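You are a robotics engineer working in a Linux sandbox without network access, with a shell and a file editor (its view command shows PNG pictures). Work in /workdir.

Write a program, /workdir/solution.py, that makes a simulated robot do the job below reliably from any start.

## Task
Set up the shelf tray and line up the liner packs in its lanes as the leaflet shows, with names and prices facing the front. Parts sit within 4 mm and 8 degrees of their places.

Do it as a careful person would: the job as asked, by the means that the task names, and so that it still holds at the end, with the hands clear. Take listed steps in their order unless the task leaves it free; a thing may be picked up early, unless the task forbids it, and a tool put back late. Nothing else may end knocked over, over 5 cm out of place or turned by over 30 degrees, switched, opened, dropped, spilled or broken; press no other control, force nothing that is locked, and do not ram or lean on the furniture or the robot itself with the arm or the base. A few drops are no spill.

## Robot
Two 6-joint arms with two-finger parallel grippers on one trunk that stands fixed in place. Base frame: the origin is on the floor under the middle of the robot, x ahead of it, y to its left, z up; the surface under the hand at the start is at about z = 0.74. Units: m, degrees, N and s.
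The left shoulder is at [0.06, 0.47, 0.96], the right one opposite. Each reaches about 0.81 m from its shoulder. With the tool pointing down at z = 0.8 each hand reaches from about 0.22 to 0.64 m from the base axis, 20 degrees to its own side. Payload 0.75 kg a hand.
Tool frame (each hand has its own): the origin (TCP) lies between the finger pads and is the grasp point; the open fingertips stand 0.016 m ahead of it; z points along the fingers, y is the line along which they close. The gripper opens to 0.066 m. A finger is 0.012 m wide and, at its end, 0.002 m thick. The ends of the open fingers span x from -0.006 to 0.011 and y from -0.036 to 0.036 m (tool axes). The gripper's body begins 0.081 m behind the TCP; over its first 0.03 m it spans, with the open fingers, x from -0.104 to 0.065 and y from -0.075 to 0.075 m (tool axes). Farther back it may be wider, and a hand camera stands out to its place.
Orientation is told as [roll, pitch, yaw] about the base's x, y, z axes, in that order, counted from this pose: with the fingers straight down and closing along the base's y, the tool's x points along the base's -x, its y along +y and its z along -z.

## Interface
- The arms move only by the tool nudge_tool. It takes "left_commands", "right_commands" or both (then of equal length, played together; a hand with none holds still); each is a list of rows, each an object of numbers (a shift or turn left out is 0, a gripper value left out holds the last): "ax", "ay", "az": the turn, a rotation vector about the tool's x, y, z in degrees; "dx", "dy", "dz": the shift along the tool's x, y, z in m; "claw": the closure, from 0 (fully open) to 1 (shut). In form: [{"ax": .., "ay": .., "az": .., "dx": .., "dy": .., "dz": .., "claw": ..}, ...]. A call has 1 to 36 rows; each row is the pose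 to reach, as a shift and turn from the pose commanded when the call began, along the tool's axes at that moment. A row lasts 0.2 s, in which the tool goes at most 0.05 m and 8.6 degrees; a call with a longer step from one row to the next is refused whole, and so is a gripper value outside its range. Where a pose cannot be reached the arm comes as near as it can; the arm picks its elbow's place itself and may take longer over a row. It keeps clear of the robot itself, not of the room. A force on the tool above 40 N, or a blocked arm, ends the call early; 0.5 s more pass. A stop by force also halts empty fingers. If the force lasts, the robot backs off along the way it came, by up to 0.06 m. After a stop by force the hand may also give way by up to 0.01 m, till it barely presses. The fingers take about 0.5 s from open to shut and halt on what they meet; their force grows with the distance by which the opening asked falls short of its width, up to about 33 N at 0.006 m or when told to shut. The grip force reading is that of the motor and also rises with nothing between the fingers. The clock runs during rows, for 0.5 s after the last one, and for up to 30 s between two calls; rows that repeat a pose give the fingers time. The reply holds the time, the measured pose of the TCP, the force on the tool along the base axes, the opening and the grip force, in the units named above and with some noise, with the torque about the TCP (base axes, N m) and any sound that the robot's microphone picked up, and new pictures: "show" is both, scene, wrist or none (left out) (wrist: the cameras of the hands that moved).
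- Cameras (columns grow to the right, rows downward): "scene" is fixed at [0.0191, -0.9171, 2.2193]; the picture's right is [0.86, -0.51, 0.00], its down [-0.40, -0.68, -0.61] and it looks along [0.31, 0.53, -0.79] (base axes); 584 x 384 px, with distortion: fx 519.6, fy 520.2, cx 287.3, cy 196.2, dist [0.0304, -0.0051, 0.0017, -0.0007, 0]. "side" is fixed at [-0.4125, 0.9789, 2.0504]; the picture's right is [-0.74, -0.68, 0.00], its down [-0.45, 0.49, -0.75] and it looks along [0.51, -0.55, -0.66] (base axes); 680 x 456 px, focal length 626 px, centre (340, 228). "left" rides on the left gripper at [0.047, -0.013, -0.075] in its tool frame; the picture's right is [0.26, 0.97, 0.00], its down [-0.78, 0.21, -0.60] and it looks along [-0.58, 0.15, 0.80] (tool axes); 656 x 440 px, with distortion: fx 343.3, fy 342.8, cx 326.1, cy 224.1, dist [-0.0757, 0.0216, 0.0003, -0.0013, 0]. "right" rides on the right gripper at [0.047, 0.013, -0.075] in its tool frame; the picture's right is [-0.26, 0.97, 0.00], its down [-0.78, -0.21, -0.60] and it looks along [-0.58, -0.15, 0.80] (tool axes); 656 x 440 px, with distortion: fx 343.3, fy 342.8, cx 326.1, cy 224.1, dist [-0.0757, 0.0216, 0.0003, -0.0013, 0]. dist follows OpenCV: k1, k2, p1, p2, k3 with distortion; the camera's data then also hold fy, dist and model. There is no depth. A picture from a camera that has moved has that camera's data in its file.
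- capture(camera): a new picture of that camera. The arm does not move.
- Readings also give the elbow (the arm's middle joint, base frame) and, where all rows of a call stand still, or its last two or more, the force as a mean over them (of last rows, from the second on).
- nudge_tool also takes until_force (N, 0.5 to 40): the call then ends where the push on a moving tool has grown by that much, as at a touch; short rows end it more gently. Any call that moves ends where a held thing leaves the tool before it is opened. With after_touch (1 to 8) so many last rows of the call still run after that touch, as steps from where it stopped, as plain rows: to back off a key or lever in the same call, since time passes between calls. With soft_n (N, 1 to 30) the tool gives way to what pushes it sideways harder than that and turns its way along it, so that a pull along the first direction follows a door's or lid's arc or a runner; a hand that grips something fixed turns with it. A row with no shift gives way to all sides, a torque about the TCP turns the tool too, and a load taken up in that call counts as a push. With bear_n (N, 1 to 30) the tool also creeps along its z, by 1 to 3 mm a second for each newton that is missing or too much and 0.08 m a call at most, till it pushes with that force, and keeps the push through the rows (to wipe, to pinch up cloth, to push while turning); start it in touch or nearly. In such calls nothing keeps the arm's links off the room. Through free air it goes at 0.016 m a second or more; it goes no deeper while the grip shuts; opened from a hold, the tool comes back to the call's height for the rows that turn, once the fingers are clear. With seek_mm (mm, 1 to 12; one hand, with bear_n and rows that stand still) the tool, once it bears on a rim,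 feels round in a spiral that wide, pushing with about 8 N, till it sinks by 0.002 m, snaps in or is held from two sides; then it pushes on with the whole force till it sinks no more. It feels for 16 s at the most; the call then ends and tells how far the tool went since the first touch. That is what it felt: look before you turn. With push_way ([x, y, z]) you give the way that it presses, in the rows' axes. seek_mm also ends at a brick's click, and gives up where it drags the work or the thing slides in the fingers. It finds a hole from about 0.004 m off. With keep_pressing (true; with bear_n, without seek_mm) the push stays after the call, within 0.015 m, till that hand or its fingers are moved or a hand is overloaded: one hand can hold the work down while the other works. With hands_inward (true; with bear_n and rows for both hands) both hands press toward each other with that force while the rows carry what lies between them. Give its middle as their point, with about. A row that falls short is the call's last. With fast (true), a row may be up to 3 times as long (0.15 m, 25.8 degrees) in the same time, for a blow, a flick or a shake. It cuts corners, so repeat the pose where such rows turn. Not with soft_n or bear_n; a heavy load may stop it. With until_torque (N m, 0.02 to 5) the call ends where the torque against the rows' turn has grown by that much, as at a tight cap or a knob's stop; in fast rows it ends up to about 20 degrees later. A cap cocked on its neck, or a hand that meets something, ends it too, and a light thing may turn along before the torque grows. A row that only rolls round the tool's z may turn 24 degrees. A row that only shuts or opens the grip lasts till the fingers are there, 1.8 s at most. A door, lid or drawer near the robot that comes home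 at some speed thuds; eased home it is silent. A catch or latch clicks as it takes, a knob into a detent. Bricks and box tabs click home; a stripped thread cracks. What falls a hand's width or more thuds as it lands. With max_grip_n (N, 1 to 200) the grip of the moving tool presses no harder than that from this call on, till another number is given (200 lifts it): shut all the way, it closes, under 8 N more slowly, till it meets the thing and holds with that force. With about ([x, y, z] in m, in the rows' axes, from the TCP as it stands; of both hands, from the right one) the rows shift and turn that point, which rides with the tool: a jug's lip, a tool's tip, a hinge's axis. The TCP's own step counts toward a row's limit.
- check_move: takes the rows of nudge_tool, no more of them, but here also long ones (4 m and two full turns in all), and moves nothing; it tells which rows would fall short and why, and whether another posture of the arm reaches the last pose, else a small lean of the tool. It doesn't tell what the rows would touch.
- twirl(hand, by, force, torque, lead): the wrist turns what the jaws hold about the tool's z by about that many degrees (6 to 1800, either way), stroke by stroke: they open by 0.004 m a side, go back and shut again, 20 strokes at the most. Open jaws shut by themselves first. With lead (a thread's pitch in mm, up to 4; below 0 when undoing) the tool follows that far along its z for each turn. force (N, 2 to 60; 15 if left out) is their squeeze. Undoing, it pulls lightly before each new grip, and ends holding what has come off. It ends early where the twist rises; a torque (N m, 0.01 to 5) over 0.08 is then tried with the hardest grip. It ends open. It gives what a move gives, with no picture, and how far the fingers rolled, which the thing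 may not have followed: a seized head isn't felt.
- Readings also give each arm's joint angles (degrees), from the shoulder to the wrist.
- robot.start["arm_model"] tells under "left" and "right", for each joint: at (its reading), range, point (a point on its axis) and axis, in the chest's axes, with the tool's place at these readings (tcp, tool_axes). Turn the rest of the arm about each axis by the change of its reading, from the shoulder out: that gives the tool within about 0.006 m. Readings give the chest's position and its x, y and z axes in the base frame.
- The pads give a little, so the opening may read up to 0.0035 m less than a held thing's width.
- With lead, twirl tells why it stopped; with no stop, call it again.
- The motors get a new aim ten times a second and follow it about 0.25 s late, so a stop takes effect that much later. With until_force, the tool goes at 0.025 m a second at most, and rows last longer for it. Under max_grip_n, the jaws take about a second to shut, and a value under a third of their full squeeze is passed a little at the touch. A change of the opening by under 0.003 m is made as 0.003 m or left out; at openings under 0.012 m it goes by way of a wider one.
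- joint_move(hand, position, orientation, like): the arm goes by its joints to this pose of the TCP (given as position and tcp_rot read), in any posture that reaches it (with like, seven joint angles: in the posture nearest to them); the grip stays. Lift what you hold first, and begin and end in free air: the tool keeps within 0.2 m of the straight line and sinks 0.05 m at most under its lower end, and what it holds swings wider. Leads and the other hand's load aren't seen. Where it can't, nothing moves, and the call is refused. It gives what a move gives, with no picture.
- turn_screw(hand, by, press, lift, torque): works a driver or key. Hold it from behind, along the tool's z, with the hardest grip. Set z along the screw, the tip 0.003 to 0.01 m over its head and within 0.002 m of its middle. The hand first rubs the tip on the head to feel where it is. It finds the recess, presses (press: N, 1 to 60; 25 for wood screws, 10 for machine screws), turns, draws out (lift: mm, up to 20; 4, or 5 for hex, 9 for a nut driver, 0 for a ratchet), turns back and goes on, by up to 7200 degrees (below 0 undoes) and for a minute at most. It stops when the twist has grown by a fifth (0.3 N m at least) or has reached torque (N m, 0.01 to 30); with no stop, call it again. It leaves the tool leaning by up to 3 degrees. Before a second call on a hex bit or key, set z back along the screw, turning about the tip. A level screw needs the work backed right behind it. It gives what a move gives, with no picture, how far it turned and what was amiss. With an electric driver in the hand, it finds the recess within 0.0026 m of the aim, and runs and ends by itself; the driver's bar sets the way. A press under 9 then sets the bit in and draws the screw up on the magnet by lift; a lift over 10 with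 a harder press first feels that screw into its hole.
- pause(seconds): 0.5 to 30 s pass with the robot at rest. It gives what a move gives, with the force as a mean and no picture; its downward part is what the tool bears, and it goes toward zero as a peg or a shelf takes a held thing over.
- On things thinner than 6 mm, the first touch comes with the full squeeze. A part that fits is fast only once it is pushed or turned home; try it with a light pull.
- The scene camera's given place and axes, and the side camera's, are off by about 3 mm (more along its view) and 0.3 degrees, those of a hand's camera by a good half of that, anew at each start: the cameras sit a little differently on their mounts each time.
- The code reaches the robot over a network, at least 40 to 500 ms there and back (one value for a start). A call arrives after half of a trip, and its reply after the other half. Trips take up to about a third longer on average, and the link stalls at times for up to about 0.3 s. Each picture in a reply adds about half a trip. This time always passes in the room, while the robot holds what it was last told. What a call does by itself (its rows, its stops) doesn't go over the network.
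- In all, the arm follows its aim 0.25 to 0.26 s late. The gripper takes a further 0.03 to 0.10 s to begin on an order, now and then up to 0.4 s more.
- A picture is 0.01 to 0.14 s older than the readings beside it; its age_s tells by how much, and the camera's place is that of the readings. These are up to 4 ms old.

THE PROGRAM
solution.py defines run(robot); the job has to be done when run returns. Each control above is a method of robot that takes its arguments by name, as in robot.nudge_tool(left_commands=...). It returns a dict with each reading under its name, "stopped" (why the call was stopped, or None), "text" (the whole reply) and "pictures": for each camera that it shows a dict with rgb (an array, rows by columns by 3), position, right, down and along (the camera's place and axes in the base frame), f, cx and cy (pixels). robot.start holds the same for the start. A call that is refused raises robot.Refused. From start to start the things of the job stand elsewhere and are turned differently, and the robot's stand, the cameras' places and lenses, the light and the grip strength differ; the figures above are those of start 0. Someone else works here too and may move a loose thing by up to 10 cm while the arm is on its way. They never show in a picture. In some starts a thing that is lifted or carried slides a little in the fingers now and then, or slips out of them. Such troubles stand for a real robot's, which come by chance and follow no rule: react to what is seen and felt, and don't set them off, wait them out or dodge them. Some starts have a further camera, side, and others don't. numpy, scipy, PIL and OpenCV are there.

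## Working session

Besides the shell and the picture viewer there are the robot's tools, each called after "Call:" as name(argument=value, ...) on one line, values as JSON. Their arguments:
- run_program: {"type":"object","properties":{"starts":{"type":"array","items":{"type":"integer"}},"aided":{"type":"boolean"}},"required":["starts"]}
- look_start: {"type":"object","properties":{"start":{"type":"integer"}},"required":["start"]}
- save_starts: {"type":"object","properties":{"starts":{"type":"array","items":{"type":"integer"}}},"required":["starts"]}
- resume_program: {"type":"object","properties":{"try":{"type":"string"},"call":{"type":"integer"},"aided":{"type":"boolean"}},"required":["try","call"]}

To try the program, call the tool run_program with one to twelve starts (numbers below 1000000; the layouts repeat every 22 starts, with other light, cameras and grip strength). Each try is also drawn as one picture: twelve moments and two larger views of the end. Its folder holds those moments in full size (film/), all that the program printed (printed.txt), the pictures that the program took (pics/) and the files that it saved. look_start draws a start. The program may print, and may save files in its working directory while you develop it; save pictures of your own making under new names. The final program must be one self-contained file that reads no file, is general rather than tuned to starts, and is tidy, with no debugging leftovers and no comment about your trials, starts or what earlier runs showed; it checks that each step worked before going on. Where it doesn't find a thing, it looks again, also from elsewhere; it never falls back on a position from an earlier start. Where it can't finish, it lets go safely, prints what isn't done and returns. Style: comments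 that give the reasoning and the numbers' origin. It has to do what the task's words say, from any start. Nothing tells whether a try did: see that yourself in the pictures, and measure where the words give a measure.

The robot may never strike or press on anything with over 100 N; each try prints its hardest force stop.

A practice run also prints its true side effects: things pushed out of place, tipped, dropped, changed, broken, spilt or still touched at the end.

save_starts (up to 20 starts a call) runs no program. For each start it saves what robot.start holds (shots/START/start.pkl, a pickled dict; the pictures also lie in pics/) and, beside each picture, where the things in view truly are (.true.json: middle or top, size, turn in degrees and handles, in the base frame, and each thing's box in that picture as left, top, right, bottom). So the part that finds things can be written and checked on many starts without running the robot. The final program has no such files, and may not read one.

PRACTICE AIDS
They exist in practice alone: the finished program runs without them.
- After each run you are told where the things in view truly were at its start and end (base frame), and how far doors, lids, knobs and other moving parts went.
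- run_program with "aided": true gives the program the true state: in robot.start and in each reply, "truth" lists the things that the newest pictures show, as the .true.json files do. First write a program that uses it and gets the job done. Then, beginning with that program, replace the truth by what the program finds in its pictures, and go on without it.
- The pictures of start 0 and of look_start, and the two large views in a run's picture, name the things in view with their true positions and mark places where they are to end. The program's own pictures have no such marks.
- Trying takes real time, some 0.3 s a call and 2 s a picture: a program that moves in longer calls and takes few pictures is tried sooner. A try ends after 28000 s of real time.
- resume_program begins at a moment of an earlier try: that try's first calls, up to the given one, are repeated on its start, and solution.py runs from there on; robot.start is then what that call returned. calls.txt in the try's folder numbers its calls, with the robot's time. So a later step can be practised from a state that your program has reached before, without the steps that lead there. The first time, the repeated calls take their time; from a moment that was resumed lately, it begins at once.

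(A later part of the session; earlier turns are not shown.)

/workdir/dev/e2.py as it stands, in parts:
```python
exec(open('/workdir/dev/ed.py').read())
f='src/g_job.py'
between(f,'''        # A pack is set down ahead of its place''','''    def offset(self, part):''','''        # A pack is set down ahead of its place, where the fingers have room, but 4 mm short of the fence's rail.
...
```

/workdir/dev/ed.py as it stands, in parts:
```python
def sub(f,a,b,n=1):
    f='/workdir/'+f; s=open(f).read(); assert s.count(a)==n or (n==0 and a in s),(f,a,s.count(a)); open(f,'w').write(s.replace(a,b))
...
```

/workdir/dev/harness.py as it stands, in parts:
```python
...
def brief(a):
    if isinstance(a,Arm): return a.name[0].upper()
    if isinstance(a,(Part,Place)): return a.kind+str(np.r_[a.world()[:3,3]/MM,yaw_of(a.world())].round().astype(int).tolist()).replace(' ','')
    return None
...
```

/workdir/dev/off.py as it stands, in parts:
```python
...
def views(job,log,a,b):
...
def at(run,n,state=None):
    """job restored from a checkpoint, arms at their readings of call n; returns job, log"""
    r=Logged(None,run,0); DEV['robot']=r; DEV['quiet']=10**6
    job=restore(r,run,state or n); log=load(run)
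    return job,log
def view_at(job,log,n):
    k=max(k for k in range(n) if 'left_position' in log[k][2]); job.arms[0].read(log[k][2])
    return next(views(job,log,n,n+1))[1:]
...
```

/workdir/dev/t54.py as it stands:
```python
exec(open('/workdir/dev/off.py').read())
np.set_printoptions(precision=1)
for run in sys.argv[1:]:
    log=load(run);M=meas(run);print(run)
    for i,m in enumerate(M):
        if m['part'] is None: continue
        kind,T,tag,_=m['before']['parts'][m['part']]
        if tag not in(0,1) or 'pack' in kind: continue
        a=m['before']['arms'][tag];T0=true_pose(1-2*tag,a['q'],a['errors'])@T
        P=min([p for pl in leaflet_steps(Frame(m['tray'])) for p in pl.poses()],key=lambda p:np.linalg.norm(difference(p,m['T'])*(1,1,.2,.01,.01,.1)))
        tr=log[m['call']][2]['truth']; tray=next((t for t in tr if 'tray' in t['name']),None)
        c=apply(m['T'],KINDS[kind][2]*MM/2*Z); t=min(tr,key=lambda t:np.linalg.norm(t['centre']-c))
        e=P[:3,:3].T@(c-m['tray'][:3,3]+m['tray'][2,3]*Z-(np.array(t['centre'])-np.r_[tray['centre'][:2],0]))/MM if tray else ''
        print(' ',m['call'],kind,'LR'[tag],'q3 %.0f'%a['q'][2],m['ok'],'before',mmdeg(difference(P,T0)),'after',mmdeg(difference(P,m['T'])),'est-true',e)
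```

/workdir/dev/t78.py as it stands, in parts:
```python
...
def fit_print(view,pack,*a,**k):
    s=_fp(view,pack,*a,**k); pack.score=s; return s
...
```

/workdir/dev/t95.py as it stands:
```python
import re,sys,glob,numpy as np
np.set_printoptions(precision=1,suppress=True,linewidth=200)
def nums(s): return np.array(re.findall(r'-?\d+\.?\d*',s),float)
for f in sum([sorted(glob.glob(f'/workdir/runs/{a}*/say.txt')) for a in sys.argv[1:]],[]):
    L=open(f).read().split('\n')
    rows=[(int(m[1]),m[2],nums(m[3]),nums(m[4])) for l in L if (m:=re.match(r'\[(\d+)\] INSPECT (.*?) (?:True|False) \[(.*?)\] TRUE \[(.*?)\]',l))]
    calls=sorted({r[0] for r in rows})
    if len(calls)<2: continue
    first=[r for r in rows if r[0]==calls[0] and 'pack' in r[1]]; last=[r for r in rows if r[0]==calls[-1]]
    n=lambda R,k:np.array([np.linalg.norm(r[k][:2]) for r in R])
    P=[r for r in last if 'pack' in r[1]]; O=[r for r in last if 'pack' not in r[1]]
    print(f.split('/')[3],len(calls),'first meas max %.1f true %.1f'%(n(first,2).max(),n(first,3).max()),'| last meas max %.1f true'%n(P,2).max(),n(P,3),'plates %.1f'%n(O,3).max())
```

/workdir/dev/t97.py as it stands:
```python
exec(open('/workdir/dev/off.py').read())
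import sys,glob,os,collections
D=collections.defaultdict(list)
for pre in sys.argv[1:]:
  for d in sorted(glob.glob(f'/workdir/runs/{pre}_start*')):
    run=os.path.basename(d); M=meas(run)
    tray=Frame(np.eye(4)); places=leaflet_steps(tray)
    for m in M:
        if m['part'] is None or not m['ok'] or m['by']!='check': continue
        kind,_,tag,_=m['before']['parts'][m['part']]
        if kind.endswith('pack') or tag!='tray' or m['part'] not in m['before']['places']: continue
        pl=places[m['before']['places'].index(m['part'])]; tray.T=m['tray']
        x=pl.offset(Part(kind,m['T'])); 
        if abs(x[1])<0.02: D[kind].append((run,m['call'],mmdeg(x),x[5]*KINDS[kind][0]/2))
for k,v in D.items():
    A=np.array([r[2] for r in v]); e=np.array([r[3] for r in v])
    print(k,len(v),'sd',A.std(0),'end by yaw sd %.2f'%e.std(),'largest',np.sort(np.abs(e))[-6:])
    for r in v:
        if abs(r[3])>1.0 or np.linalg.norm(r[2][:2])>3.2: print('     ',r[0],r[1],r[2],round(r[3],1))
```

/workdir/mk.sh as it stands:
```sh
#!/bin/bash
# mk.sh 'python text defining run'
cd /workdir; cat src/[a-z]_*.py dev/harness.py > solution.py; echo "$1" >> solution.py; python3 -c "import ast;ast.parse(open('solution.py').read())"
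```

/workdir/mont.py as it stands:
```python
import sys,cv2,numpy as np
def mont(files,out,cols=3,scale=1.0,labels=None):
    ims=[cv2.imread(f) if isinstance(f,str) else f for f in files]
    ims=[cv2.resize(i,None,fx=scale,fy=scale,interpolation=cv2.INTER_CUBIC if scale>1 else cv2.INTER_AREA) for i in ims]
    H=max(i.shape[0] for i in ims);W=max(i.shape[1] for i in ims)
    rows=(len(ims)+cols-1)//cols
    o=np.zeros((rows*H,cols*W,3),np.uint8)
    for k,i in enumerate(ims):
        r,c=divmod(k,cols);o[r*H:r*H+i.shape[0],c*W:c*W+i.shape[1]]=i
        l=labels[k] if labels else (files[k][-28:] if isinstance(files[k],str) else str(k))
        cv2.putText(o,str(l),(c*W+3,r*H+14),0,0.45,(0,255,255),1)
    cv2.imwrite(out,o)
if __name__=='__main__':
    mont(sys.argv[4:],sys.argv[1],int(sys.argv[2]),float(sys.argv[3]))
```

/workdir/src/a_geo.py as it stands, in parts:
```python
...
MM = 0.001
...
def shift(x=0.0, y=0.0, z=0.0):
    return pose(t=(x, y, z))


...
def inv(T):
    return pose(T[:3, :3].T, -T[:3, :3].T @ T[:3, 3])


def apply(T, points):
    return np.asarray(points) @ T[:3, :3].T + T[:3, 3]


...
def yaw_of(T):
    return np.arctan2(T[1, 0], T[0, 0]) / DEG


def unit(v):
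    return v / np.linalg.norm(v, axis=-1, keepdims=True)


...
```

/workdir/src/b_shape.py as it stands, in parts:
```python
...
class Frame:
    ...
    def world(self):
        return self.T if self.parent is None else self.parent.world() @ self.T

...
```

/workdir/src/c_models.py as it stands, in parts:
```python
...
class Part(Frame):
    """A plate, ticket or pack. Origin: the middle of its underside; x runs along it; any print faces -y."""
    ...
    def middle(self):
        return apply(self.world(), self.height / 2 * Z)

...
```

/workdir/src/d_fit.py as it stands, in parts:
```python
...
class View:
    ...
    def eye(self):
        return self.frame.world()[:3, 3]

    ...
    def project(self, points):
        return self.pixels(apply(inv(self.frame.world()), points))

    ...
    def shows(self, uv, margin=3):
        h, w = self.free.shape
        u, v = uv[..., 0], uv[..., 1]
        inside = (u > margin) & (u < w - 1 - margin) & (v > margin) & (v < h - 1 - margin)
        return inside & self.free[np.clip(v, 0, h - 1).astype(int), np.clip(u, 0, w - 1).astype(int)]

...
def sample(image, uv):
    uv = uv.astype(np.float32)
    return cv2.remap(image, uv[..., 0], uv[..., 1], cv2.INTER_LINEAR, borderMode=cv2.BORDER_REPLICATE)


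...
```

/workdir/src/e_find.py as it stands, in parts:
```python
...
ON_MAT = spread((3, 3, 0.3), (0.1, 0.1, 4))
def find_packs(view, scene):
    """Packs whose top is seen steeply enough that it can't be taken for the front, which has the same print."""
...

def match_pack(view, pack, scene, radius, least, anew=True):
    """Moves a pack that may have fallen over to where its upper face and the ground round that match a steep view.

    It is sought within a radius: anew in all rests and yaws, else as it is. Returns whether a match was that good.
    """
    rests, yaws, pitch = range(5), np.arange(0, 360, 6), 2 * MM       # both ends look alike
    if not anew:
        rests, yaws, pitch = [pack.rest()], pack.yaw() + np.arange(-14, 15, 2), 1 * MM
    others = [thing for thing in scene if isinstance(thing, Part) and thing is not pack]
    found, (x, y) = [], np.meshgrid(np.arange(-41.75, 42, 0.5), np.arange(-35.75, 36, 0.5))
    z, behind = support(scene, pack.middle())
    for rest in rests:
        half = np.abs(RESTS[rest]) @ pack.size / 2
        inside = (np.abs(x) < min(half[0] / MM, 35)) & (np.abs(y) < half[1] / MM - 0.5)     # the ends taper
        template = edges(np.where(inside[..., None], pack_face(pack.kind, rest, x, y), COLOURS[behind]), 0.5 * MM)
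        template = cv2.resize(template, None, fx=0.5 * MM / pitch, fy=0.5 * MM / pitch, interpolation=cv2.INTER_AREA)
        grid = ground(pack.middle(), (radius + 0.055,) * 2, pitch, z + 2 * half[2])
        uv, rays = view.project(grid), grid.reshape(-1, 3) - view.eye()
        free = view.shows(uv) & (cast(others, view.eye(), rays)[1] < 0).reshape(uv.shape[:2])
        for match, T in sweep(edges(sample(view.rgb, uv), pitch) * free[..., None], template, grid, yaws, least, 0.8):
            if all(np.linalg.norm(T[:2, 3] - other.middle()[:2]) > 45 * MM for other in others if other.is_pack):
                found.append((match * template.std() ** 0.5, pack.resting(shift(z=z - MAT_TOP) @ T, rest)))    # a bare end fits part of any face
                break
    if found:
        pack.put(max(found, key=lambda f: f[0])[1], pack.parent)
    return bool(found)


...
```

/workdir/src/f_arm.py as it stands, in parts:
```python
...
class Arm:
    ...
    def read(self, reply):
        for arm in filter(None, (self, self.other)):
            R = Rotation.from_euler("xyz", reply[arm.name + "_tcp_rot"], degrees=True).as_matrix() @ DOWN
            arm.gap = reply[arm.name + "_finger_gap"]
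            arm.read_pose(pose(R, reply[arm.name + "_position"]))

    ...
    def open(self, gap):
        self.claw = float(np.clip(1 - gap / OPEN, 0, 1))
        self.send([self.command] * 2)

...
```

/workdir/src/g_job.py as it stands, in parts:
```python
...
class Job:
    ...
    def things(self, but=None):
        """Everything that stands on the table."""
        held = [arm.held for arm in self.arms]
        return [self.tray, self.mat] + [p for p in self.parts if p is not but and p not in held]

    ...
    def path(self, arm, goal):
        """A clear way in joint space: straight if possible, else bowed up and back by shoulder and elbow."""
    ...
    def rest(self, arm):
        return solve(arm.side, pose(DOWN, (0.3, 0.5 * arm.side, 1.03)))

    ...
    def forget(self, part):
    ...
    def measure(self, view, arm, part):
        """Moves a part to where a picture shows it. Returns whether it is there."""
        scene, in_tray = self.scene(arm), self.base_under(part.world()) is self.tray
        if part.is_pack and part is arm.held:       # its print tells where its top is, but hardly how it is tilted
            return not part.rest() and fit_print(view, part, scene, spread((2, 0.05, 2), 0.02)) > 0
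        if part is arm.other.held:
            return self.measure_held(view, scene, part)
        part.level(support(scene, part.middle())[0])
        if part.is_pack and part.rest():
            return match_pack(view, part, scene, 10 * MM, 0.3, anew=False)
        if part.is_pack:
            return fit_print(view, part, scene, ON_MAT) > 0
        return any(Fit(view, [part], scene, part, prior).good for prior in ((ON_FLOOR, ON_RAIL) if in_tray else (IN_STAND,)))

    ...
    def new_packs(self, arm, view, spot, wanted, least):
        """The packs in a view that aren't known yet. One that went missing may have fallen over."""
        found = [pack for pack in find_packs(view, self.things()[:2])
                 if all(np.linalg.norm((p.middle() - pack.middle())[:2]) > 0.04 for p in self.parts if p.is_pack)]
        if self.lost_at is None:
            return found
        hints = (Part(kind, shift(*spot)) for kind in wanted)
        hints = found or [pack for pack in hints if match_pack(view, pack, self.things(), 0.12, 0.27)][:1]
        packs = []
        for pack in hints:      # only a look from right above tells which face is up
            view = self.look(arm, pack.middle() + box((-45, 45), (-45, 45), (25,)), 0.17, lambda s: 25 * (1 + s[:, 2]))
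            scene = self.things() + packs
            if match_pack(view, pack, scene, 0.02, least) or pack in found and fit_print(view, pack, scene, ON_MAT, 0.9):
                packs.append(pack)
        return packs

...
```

View /workdir/v/a.png

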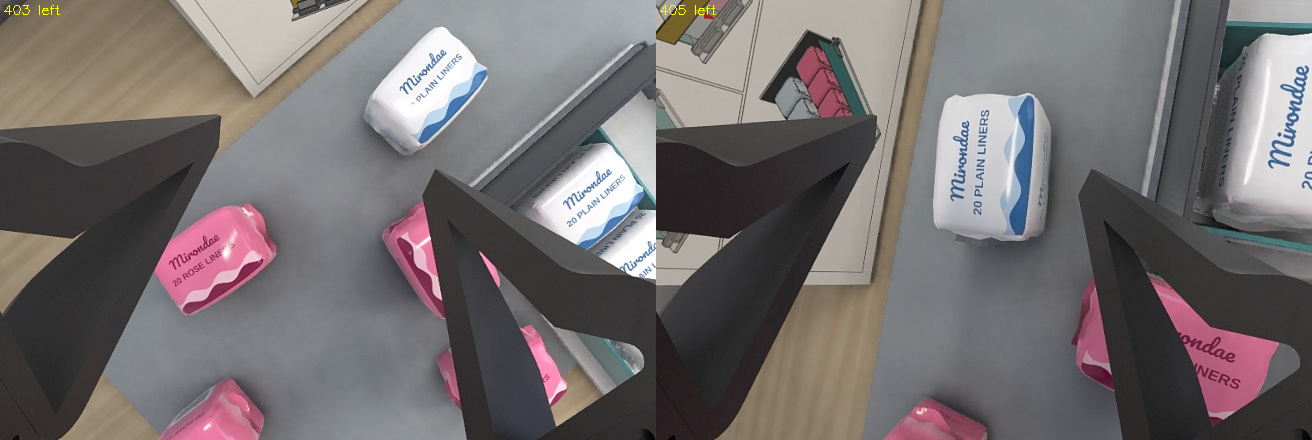

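```bash
cd /workdir && cat dev/vz.py | head -30; cat > t109.py <<'E'
exec(open('dev/off.py').read())
job,log=at('044_start91',384)
lost=min(job.parts,key=lambda p:np.linalg.norm(p.world()[:2,3]-(0.659,0.158))); job.forget(lost)
arm,view=view_at(job,log,403)
f=find_packs(view,job.things()[:2]); print([brief(p) for p in f])
print('eye',view.eye())
pk=Part('plain pack',shift(*job.lost_at))
print(match_pack(view,pk,job.things(),0.12,0.27),brief(pk),pk.rest(),pk.middle())
_sw=sweep
def sweep(image,template,*a,**k):
    r=_sw(image,template,*a,**k); print('  sweep',[(round(float(m),2),(T[:2,3]/MM).round(),round(yaw_of(T))) for m,T in r[:3]], 'w',round(template.std()**.5,3)); return r
pk=Part('plain pack',shift(*job.lost_at))
print(match_pack(view,pk,job.things(),0.12,0.27),brief(pk),pk.rest(),pk.middle())
arm,view=view_at(job,log,405)
print('eye',view.eye())
print(match_pack(view,pk,job.things(),0.02,0.45),brief(pk),pk.rest(),pk.middle())
f=find_packs(view,job.things()[:2]); print([brief(p) for p in f])
E
python3 t109.py
```

```text
import sys,pickle,time,glob,json,os
sys.path[:0]=['/workdir','/workdir/dev']
from mont import mont
for _f in sorted(glob.glob('/workdir/src/[a-z]_*.py')): exec(compile(open(_f).read(),_f,'exec'),globals())
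np.set_printoptions(precision=2,suppress=True,linewidth=220)
def draw(view,outl=None,s=1,extra=(),wire=()):
    im=cv2.resize((255*(np.clip(view.rgb[...,::-1],0,255)/255.)**0.7).astype('uint8'),None,fx=s,fy=s,interpolation=cv2.INTER_CUBIC)
    im[cv2.resize((~view.free).astype('uint8'),None,fx=s,fy=s,interpolation=cv2.INTER_NEAREST)>0,0]=120
    for o in (outl if isinstance(outl,list) else [outl]):
      if o is not None and len(o.thing):
        m=o.misfit() if hasattr(o,'edge') else None
        for i,p in enumerate(view.project(o.points())):
            c=(0,255,255) if m is None else ((0,255,0) if abs(m[i])<1.2 and o.clarity[i]>0.3 else (0,0,255))
            cv2.circle(im,tuple(np.round((p*s+(s-1)/2)*16).astype(int)),14,c,-1,cv2.LINE_AA,4)
    for P in list(extra)+[apply(t.world(),t.shape.samples) for t in wire]:
        for p in view.project(P):
            if abs(p).max()<2000: cv2.circle(im,tuple(np.round((p*s+(s-1)/2)*16).astype(int)),14,(0,255,255),-1,cv2.LINE_AA,4)
    return im
def mmdeg(x): return np.r_[np.asarray(x)[:3]/MM,np.asarray(x)[3:]/DEG]
['plain pack[653,72,748,-83]', 'plain pack[522,35,749,-90]', 'rose pack[659,264,748,-96]']
eye [0.6 0.2 1. ]
True plain pack[654,73,748,-84] 0 [0.7 0.1 0.8]
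  sweep [(0.44, array([654.,  73.]), -84), (0.4, array([660.,  74.]), 96), (0.4, array([652.,  73.]), -78)] w 0.286
  sweep [(0.29, array([662.,  70.]), 96)] w 0.294
  sweep [(0.33, array([759., 138.]), 0), (0.3, array([753., 132.]), -90), (0.29, array([753., 132.]), 90)] w 0.3
  sweep [(0.35, array([757., 142.]), 180), (0.35, array([757., 142.]), 0), (0.32, array([747., 132.]), 90)] w 0.277
  sweep [(0.41, array([745., 142.]), 0), (0.41, array([745., 142.]), 180), (0.38, array([741., 138.]), 90)] w 0.256
True plain pack[654,73,748,-84] 0 [0.7 0.1 0.8]
eye [0.6 0.1 1. ]
  sweep [(0.47, array([653.,  74.]), -84)] w 0.286
  sweep [] w 0.294
  sweep [] w 0.3
  sweep [] w 0.277
  sweep [(0.49, array([644.,  75.]), -84), (0.48, array([644.,  75.]), 96)] w 0.256
True plain pack[653,74,748,-84] 0 [0.7 0.1 0.8]
  sweep [(0.89, array([652.,  71.]), -83), (0.84, array([612.,  69.]), 98), (0.81, array([704., 193.]), -90)] w 0.602
  sweep [(0.72, array([737.,  21.]), 128), (0.7, array([645.,  76.]), -83), (0.68, array([729.,  30.]), 135)] w 0.448
['plain pack[652,73,748,-83]']
```

```bash
cd /workdir && cat dev/ed.py && python3 - <<'E'
import sys; sys.path.insert(0,'dev')
from ed import *
sub('src/e_find.py','''def match_pack(view, pack, scene, radius, least, anew=True):''','''def match_pack(view, pack, scene, radius, least, rests=None):''')
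sub('src/e_find.py','''    It is sought within a radius: anew in all rests and yaws, else as it is. Returns whether a match was that good.
    """
    rests, yaws, pitch = range(5), np.arange(0, 360, 6), 2 * MM       # both ends look alike
    if not anew:
''','''    It is sought within a radius: in these rests at any yaw, else as it is. Returns whether a match was that good.
    """
    yaws, pitch = np.arange(0, 360, 6), 2 * MM
    if rests is None:
''')
sub('src/g_job.py','''match_pack(view, part, scene, 10 * MM, 0.3, anew=False)''','''match_pack(view, part, scene, 10 * MM, 0.3)''')
sub('src/g_job.py','''        hints = (Part(kind, shift(*spot)) for kind in wanted)
        hints = found or [pack for pack in hints if match_pack(view, pack, self.things(), 0.12, 0.27)][:1]
''','''        rests = range(2 if found else 5)        # only top and front have the print, and both ends look alike
        hints = (Part(kind, shift(*spot)) for kind in wanted)
        hints = found or [pack for pack in hints if match_pack(view, pack, self.things(), 0.12, 0.27, rests)][:1]
''')
sub('src/g_job.py','''            if match_pack(view, pack, scene, 0.02, least) or pack in found and fit_print(view, pack, scene, ON_MAT, 0.9):''','''            if match_pack(view, pack, scene, 0.02, least, rests) or found and fit_print(view, pack, scene, ON_MAT, 0.9):''')
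E
grep -n "match_pack" src/*.py; ./mk.sh 'def run(robot): dev_run(robot,go_on("044_start91",384),replay="044_start91",n=0,bad=1,file=1)'
```

```text
def sub(f,a,b,n=1):
    f='/workdir/'+f; s=open(f).read(); assert s.count(a)==n or (n==0 and a in s),(f,a,s.count(a)); open(f,'w').write(s.replace(a,b))
def between(f,a,b,new):
    """replaces from the start of a up to (not including) b; b=None: to the end"""
    f='/workdir/'+f; s=open(f).read(); assert s.count(a)==1,(f,a,s.count(a)); i=s.index(a); j=len(s) if b is None else s.index(b,i+len(a))
    open(f,'w').write(s[:i]+new+s[j:])
src/e_find.py:101:def match_pack(view, pack, scene, radius, least, rests=None):
src/g_job.py:298:            return match_pack(view, part, scene, 10 * MM, 0.3)
src/g_job.py:412:        hints = found or [pack for pack in hints if match_pack(view, pack, self.things(), 0.12, 0.27, rests)][:1]
src/g_job.py:417:            if match_pack(view, pack, scene, 0.02, least, rests) or found and fit_print(view, pack, scene, ON_MAT, 0.9):
```

Call:
resume_program(try="044_start91", call=384, aided=true)

```text
start 91: the program ran to its end; ended at 2045 s after 490 calls; force stops 0; side effects: none; picture: runs/045_start91/film.png
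truly, at the start (base frame, m): lane divider middle [0.588, -0.16, 0.769], turned -90.0 degrees; lane divider middle [0.588, -0.21, 0.769], turned -90.0 degrees; lane divider middle [0.588, -0.26, 0.769], turned -90.0 degrees; tall back plate middle [0.588, -0.313, 0.783], turned 0.0 degrees; low front fence middle [0.588, -0.37, 0.767], turned 0.0 degrees; plain liner pack middle [0.658, 0.375, 0.778], turned -86.0 degrees; plain liner pack middle [0.658, 0.165, 0.778], turned -86.0 degrees; plain liner pack middle [0.553, 0.27, 0.778], turned -90.0 degrees; plain liner pack middle [0.448, 0.27, 0.778], turned -93.0 degrees; price ticket middle [0.418, -0.31, 0.766], turned -90.0 degrees; rose liner pack middle [0.658, 0.27, 0.778], turned -96.0 degrees; rose liner pack middle [0.553, 0.375, 0.778], turned -92.0 degrees; rose liner pack middle [0.552, 0.145, 0.778], turned 173.0 degrees; rose liner pack middle [0.448, 0.165, 0.778], turned -96.0 degrees; price ticket middle [0.418, -0.2, 0.766], turned -90.0 degrees; shelf tray middle [0.55, 0.0, 0.757], turned -90.0 degrees
truly, at the end (base frame, m): lane divider middle [0.558, 0.089, 0.775], turned -90.0 degrees; lane divider middle [0.558, 0.001, 0.775], turned -90.0 degrees; lane divider middle [0.558, -0.087, 0.775], turned -90.0 degrees; tall back plate middle [0.687, 0.002, 0.789], turned 90.0 degrees; low front fence middle [0.43, 0.001, 0.773], turned 90.0 degrees; plain liner pack middle [0.527, 0.045, 0.784], turned -89.0 degrees; plain liner pack middle [0.47, 0.043, 0.784], turned -89.0 degrees; plain liner pack middle [0.647, 0.044, 0.784], turned -90.0 degrees; plain liner pack middle [0.586, 0.044, 0.784], turned -89.0 degrees; price ticket middle [0.414, 0.045, 0.772], turned -90.0 degrees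; rose liner pack middle [0.471, -0.042, 0.784], turned -90.0 degrees; rose liner pack middle [0.648, -0.044, 0.784], turned -90.0 degrees; rose liner pack middle [0.528, -0.044, 0.784], turned -90.0 degrees; rose liner pack middle [0.588, -0.042, 0.784], turned -90.0 degrees; price ticket middle [0.414, -0.043, 0.772], turned -90.0 degrees; security tag middle [0.248, -0.69, 0.75], turned -110.0 degrees
[401] FORGET plain pack[659,159,748,-86] 
[]
calls 874 time 2045.1 cpu 32
```

View /workdir/runs/045_start91/film.png

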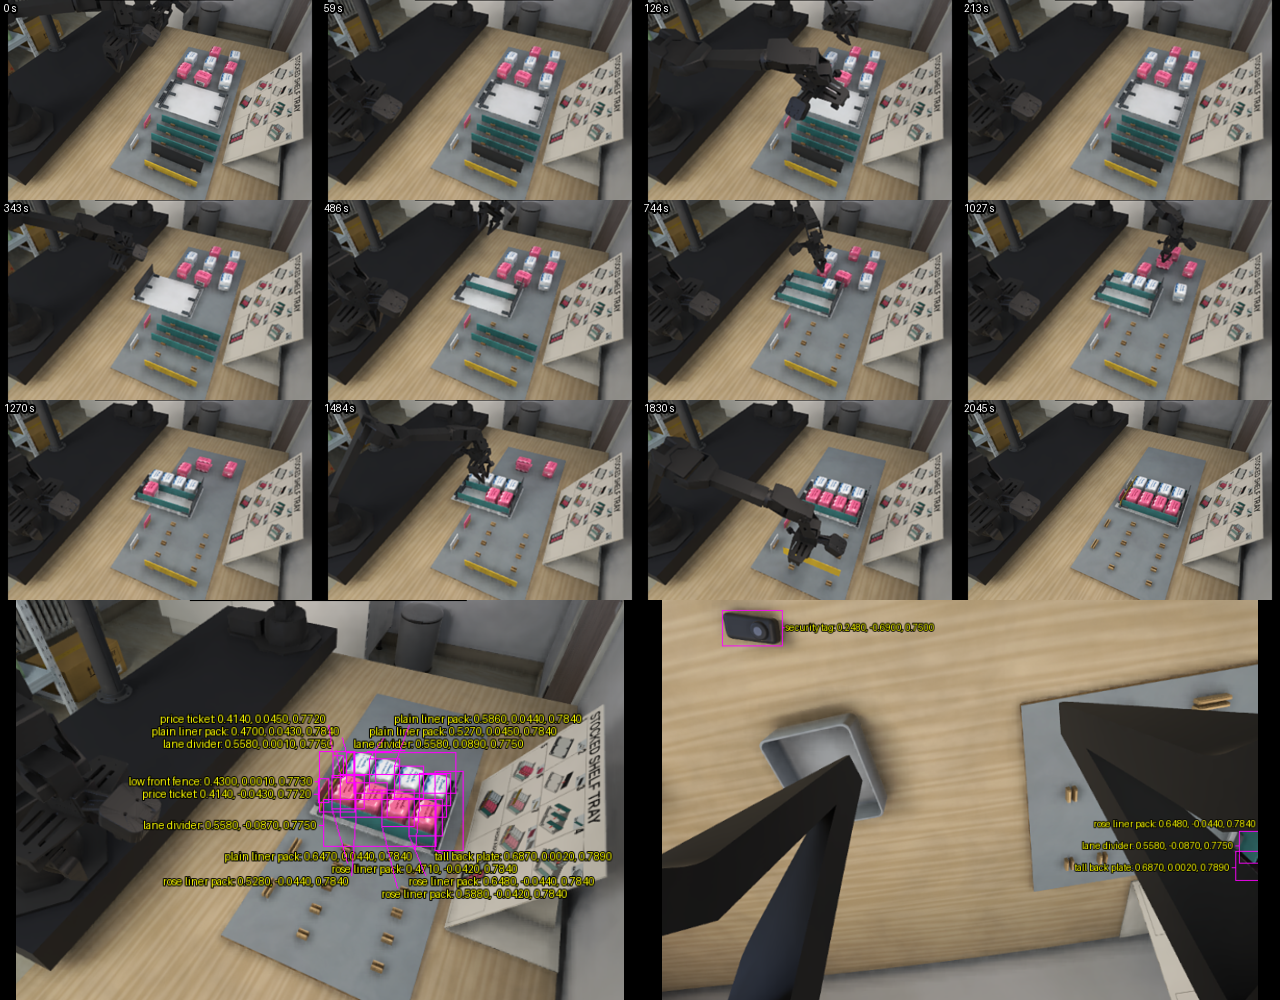

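```bash
cd /workdir && ls start0 start0/pics; ls runs/045_start91/film; cat t95.py; ls *.md *.txt 2>/dev/null
```

```text
start0:
pics

start0/pics:
000_left.json
000_left.png
000_right.json
000_right.png
000_scene.json
000_scene.png
000_side.json
000_side.png
00_0s.png
01_59s.png
02_126s.png
03_213s.png
04_343s.png
05_486s.png
06_744s.png
07_1027s.png
08_1270s.png
09_1484s.png
10_1830s.png
11_2045s.pngcat: t95.py: No such file or directory
```

```bash
cd /workdir && ls; ls dev v | head -150 | tr '\n' ' '
```

```text
crop.py
dev
lst.py
lst2.py
mk.sh
mont.py
old
pics
runs
shots
solution.py
src
start0
t109.py
v
dev: arm0.py ba.pkl ba.py base.py cal.pkl cal009.pkl e1.py e2.py ed.py ef.py fake.py geo.py grab.py harness.py kin.py mounts.pkl moves.py off.py pics.py plan1.py plan2.py plan3.py t1.py t10.py t100.py t101.py t102.py t103.py t104.py t105.py t106.pkl t106.py t107.py t108.py t109.py t11.py t12.py t13.py t14.py t15.py t16.py t17.py t18.pkl t18.py t19.py t2.py t20.py t21.py t22.py t23.py t24.py t25.py t26.py t27.py t28.py t29.py t3.py t30.py t31.py t32.py t33.py t34.py t35.py t36.py t37.py t38.py t4.py t40.py t41.py t42.py t43.py t44.py t45.py t46.py t47.py t48.py t49.py t5.py t50.py t51.py t52.py t53.py t54.py t55.py t6.py t60.py t61.py t62.py t63.py t64.py t65.py t66.py t67.py t68.py t69.py t7.py t70.py t71.py t72.py t73.py t74.py t75.py t76.py t77.py t78.py t79.py t8.py t80.py t81.py t82.py t83.py t84.py t85.py t86.py t87.py t9.py t90.py t91.py t92.py t93.py t94.py t95.py t96.py t97.py t98.py t99.py tl.py traym.py variants.py vz.py x1.py x_body.txt  v: a.png b.png c0left.png c0right.png c5left.png c5right.png m.png m2.png 
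```

```bash
cd /workdir && mv t109.py dev/t110.py; ls runs | head -30 | tr '\n' ' '; ls runs/00[1-5]*/ | head -80; cat dev/t95.py
```

```text
002_start0 003_start0 004_start0 004_start3 005_start0 006_start0 006_start5 007_start0 007_start5 008_start0 009_start0 010_start0 011_start0 012_start0 013_start0 014_start0 015_start0 016_start0 017_start0 018_start0 019_start0 020_start1 020_start11 020_start2 020_start3 021_start2 022_start1 022_start2 022_start3 022_start4 runs/002_start0/:
calls.txt
film
film.png
log.pkl
pics
printed.txt
say.txt
solution.py

runs/003_start0/:
calls.txt
film
film.png
log.pkl
pics
printed.txt
say.txt
solution.py

runs/004_start0/:
calls.txt
film
film.png
log.pkl
pics
printed.txt
say.txt
solution.py

runs/004_start3/:
calls.txt
film
film.png
log.pkl
pics
printed.txt
say.txt
solution.py

runs/005_start0/:
calls.txt
film
film.png
log.pkl
pics
printed.txt
say.txt
solution.py
import re,sys,glob,numpy as np
np.set_printoptions(precision=1,suppress=True,linewidth=200)
def nums(s): return np.array(re.findall(r'-?\d+\.?\d*',s),float)
for f in sum([sorted(glob.glob(f'/workdir/runs/{a}*/say.txt')) for a in sys.argv[1:]],[]):
    L=open(f).read().split('\n')
    rows=[(int(m[1]),m[2],nums(m[3]),nums(m[4])) for l in L if (m:=re.match(r'\[(\d+)\] INSPECT (.*?) (?:True|False) \[(.*?)\] TRUE \[(.*?)\]',l))]
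    calls=sorted({r[0] for r in rows})
    if len(calls)<2: continue
    first=[r for r in rows if r[0]==calls[0] and 'pack' in r[1]]; last=[r for r in rows if r[0]==calls[-1]]
    n=lambda R,k:np.array([np.linalg.norm(r[k][:2]) for r in R])
    P=[r for r in last if 'pack' in r[1]]; O=[r for r in last if 'pack' not in r[1]]
    print(f.split('/')[3],len(calls),'first meas max %.1f true %.1f'%(n(first,2).max(),n(first,3).max()),'| last meas max %.1f true'%n(P,2).max(),n(P,3),'plates %.1f'%n(O,3).max())
```

```bash
cd /workdir && ls runs/002_start0/pics runs/003_start0/pics runs/004_start0/pics | tr '\n' ' '; python3 - <<'E'
import sys,glob,cv2
sys.path.insert(0,'/workdir'); from mont import mont
fs=sorted(glob.glob('runs/00[23]_start0/pics/*.png'))
print(len(fs))
ims=[cv2.imread(f) for f in fs][:48]
mont(ims,'v/a.png',8,0.3,[f.split('/')[1][:3]+' '+f.split('/')[-1][:8] for f in fs][:48])
E
```

```text
runs/002_start0/pics: 000_left.json 000_left.png 000_right.json 000_right.png 000_scene.json 000_scene.png 000_side.json 000_side.png 002_left.json 002_left.png 003_left.json 003_left.png 005_left.json 005_left.png 006_left.json 006_left.png 007_left.json 007_left.png 008_left.json 008_left.png 010_left.json 010_left.png 011_left.json 011_left.png 012_left.json 012_left.png 014_left.json 014_left.png 015_left.json 015_left.png 016_left.json 016_left.png 016_scene.json 016_scene.png 017_right.json 017_right.png 018_right.json 018_right.png 019_right.json 019_right.png 021_right.json 021_right.png 022_right.json 022_right.png 024_right.json 024_right.png  runs/003_start0/pics: 000_left.json 000_left.png 000_right.json 000_right.png 000_scene.json 000_scene.png 000_side.json 000_side.png 002_left.json 002_left.png 003_left.json 003_left.png 005_left.json 005_left.png 006_left.json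 006_left.png 007_left.json 007_left.png 009_left.json 009_left.png 010_left.json 010_left.png 012_left.json 012_left.png 013_left.json 013_left.png 014_left.json 014_left.png 016_left.json 016_left.png 017_left.json 017_left.png 018_left.json 018_left.png 020_left.json 020_left.png 035_left.json 035_left.png 037_left.json 037_left.png 038_left.json 038_left.png 039_left.json 039_left.png 040_left.json 040_left.png 042_left.json 042_left.png 043_left.json 043_left.png 044_left.json 044_left.png 045_left.json 045_left.png 047_left.json 047_left.png 048_left.json 048_left.png 049_left.json 049_left.png 067_left.json 067_left.png 068_left.json 068_left.png 069_left.json 069_left.png 070_left.json 070_left.png 070_scene.json 070_scene.png 071_left.json 071_left.png 072_left.json 072_left.png 073_left.json 073_left.png  runs/004_start0/pics: 000_left.json 000_left.png 000_right.json 000_right.png 000_scene.json 000_scene.png 000_side.json 000_side.png 61
```

View /workdir/v/a.png

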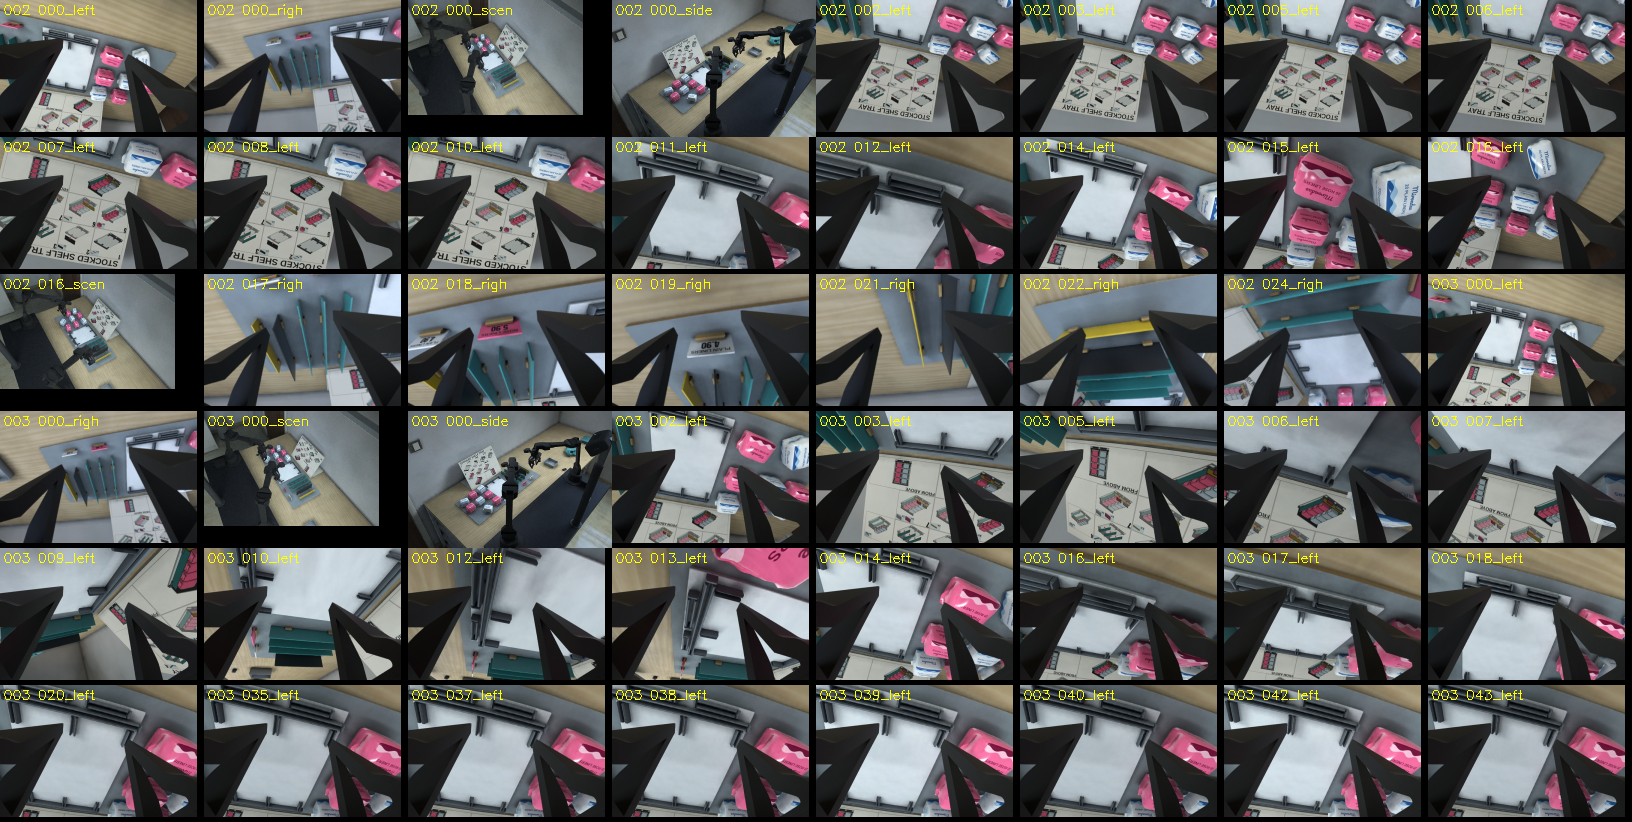

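```bash
cd /workdir && cat > dev/t111.py <<'E'
exec(open('/workdir/dev/off.py').read())
run='044_start91'
job,log=at(run,70)
# rectify the leaflet
a=np.array([178,0,-8.]); b=np.array([258,0,265.]); up=unit(b-a)
s,t=np.meshgrid(np.arange(205,-205,-.5),np.arange(285,0,-.5))
P=(a+t[...,None]*up+s[...,None]*Y)*MM
acc=[];
for k,arm,v in views(job,log,1,70):
    W=apply(job.mat.world(),P); uv=v.project(W); ok=v.shows(uv)&(apply(inv(v.frame.world()),W)[...,2]>0.05)
    if ok.mean()>0.3: acc.append((k,(sample(v.rgb,uv)*ok[...,None])[...,::-1].clip(0,255).astype('uint8')))
print([k for k,_ in acc])
mont([i for _,i in acc][:6],'/workdir/v/a.png',3,.65,[str(k) for k,_ in acc][:6])
E
python3 dev/t111.py
```

```text
[5, 9, 11, 18, 24, 28, 30, 37, 58, 60]
```

View /workdir/v/a.png

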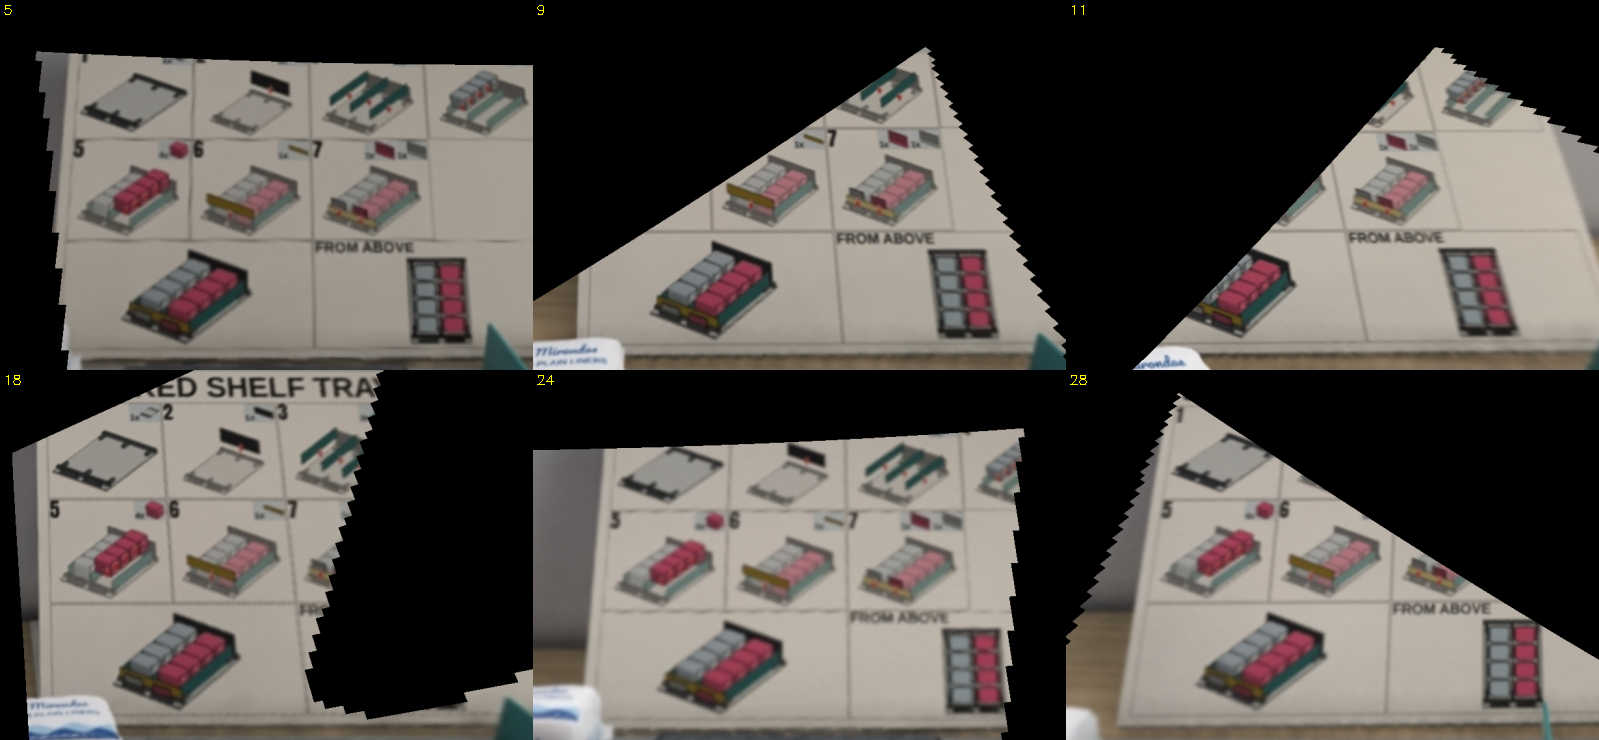

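```bash
cd /workdir && ./mk.sh '
def peek(r):
    job=restore(r,"044_start91",265)
    arm=job.arms[1]; job.park(arm.other)
    c=apply(job.mat.world(),np.array([200,-130,45])*MM); eyes=[]
    for d in (0.16,0.13,0.13,0.11,0.11,0.11):
        try:
            v=job.look(arm,c+box((0,),(-25,25),(-35,35)),d,lambda s:6*(1-s@unit(np.array([0.9,0,-0.4]))),avoid=eyes); eyes.append(v.eye()); print(ncall(),v.eye(),np.linalg.norm(v.eye()-c))
        except Stuck as e: print(e)
    job.park(arm)
def run(robot): dev_run(robot,peek,replay="044_start91",n=0,bad=1,file=1)'
```

```text
(no output)
```

Call:
resume_program(try="044_start91", call=265, aided=true)

```text
start 91: the program ran to its end; ended at 699 s after 7 calls; force stops 0; side effects: none; picture: runs/046_start91/film.png
truly, at the start (base frame, m): lane divider middle [0.588, -0.16, 0.769], turned -90.0 degrees; lane divider middle [0.588, -0.21, 0.769], turned -90.0 degrees; lane divider middle [0.588, -0.26, 0.769], turned -90.0 degrees; tall back plate middle [0.588, -0.313, 0.783], turned 0.0 degrees; low front fence middle [0.588, -0.37, 0.767], turned 0.0 degrees; plain liner pack middle [0.658, 0.375, 0.778], turned -86.0 degrees; plain liner pack middle [0.658, 0.165, 0.778], turned -86.0 degrees; plain liner pack middle [0.553, 0.27, 0.778], turned -90.0 degrees; plain liner pack middle [0.448, 0.27, 0.778], turned -93.0 degrees; price ticket middle [0.418, -0.31, 0.766], turned -90.0 degrees; rose liner pack middle [0.658, 0.27, 0.778], turned -96.0 degrees; rose liner pack middle [0.553, 0.375, 0.778], turned -92.0 degrees; rose liner pack middle [0.552, 0.145, 0.778], turned 173.0 degrees; rose liner pack middle [0.448, 0.165, 0.778], turned -96.0 degrees; price ticket middle [0.418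, -0.2, 0.766], turned -90.0 degrees; shelf tray middle [0.55, 0.0, 0.757], turned -90.0 degrees
truly, at the end (base frame, m): lane divider middle [0.435, 0.089, 0.775], turned -89.0 degrees; lane divider middle [0.436, 0.0, 0.775], turned -89.0 degrees; lane divider middle [0.437, -0.088, 0.775], turned -89.0 degrees; tall back plate middle [0.565, 0.004, 0.789], turned 91.0 degrees; low front fence middle [0.588, -0.37, 0.767], turned 0.0 degrees; plain liner pack middle [0.658, 0.375, 0.778], turned -86.0 degrees; plain liner pack middle [0.658, 0.165, 0.778], turned -86.0 degrees; plain liner pack middle [0.553, 0.27, 0.778], turned -90.0 degrees; plain liner pack middle [0.448, 0.27, 0.778], turned -93.0 degrees; price ticket middle [0.418, -0.31, 0.766], turned -90.0 degrees; rose liner pack middle [0.658, 0.27, 0.778], turned -96.0 degrees; rose liner pack middle [0.553, 0.375, 0.778], turned -92.0 degrees; rose liner pack middle [0.552, 0.145, 0.778], turned 173.0 degrees; rose liner pack middle [0.448, 0.165, 0.778], turned -96.0 degrees; price ticket middle [0.418, -0.2, 0.766], turned -90.0 degrees; security tag middle [0.248, -0.69, 0.75], turned -110.0 degrees
267 [ 0.6 -0.1  1. ] 0.27264986372656025
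269 [ 0.6 -0.2  0.9] 0.2200639108139314
271 [ 0.6 -0.1  0.9] 0.22136782675825004
the right camera finds no viewpoint
the right camera finds no viewpoint
the right camera finds no viewpoint
calls 272 time 698.8 cpu 1
```

```bash
cd /workdir && python3 - <<'E'
import sys,glob,cv2
sys.path.insert(0,'/workdir'); from mont import mont
fs=[f'runs/003_start0/pics/00{k}_left.png' for k in (5,6,7,9)]
ims=[(255*(cv2.imread(f)/255.)**.7).astype('uint8') for f in fs]
mont(ims,'v/a.png',2,1.1,fs)
E
grep -l -i "above\|leaflet" dev/*.py | head -20
```

```text
dev/e1.py
dev/t111.py
dev/t14.py
dev/t26.py
dev/t54.py
dev/t72.py
dev/t97.py
dev/x1.py
```

View /workdir/v/a.png

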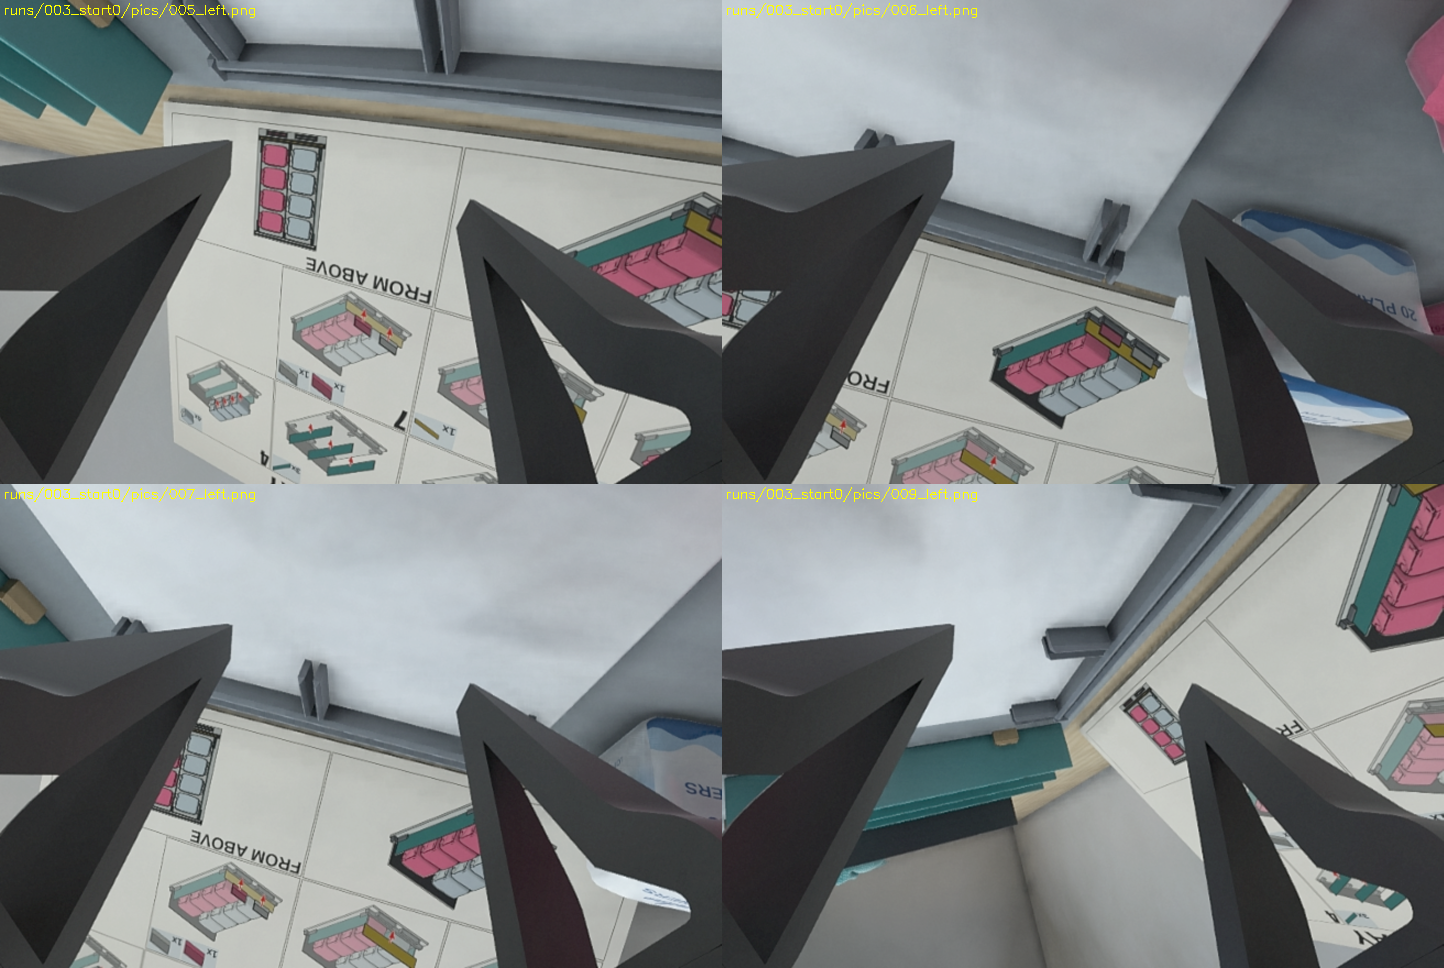

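```bash
cd /workdir && grep -n -i "above\|leaflet" dev/t14.py dev/t26.py dev/t54.py dev/t72.py dev/t97.py dev/x1.py dev/e1.py | cut -c1-220; grep -l -i "leaflet\|panel" runs/0[01]*/solution.py | head -30 | tr '\n' ' '; grep -n "PACK_X =" old/src_019/*.py old/src_0[23]5/*.py
```

```text
dev/t14.py:7:    table=Frame(shift(0.55,y0,0.748),None,Shape([(box((-340,400),(-2000,650),(-40,-8)),'table'),(np.r_[box((180,185),(-200,200),(-8,)),box((260,265),(-200,200),(260,))],'leaflet')]))
dev/t26.py:10:    for c in ("mat","table","teal","black","yellow","rose","plain","white","leaflet"):
dev/t54.py:10:        P=min([p for pl in leaflet_steps(Frame(m['tray'])) for p in pl.poses()],key=lambda p:np.linalg.norm(difference(p,m['T'])*(1,1,.2,.01,.01,.1)))
dev/t72.py:11:        P=min([p for pl in leaflet_steps(Frame(m['tray']))[1:4] for p in pl.poses()],key=lambda p:np.linalg.norm(difference(p,m['T'])*(1,1,.2,.01,.01,.1)))
dev/t97.py:7:    tray=Frame(np.eye(4)); places=leaflet_steps(tray)
dev/x1.py:14:    tell('above')
dev/e1.py:44:sub(f,'''        self.parts, self.places, self.home = [], leaflet_steps(self.tray), None
dev/e1.py:45:''','''        self.parts, self.places = [], leaflet_steps(self.tray)
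runs/008_start0/solution.py runs/009_start0/solution.py runs/010_start0/solution.py runs/011_start0/solution.py runs/012_start0/solution.py runs/013_start0/solution.py runs/014_start0/solution.py runs/015_start0/solution.py runs/016_start0/solution.py runs/017_start0/solution.py runs/018_start0/solution.py runs/019_start0/solution.py old/src_019/c_models.py:9:PACK_X = (97.0, 37.8, -21.4, -80.6)                     # four packs spread evenly over a lane, as drawngrep: old/src_0[23]5/*.py: No such file or directory
```

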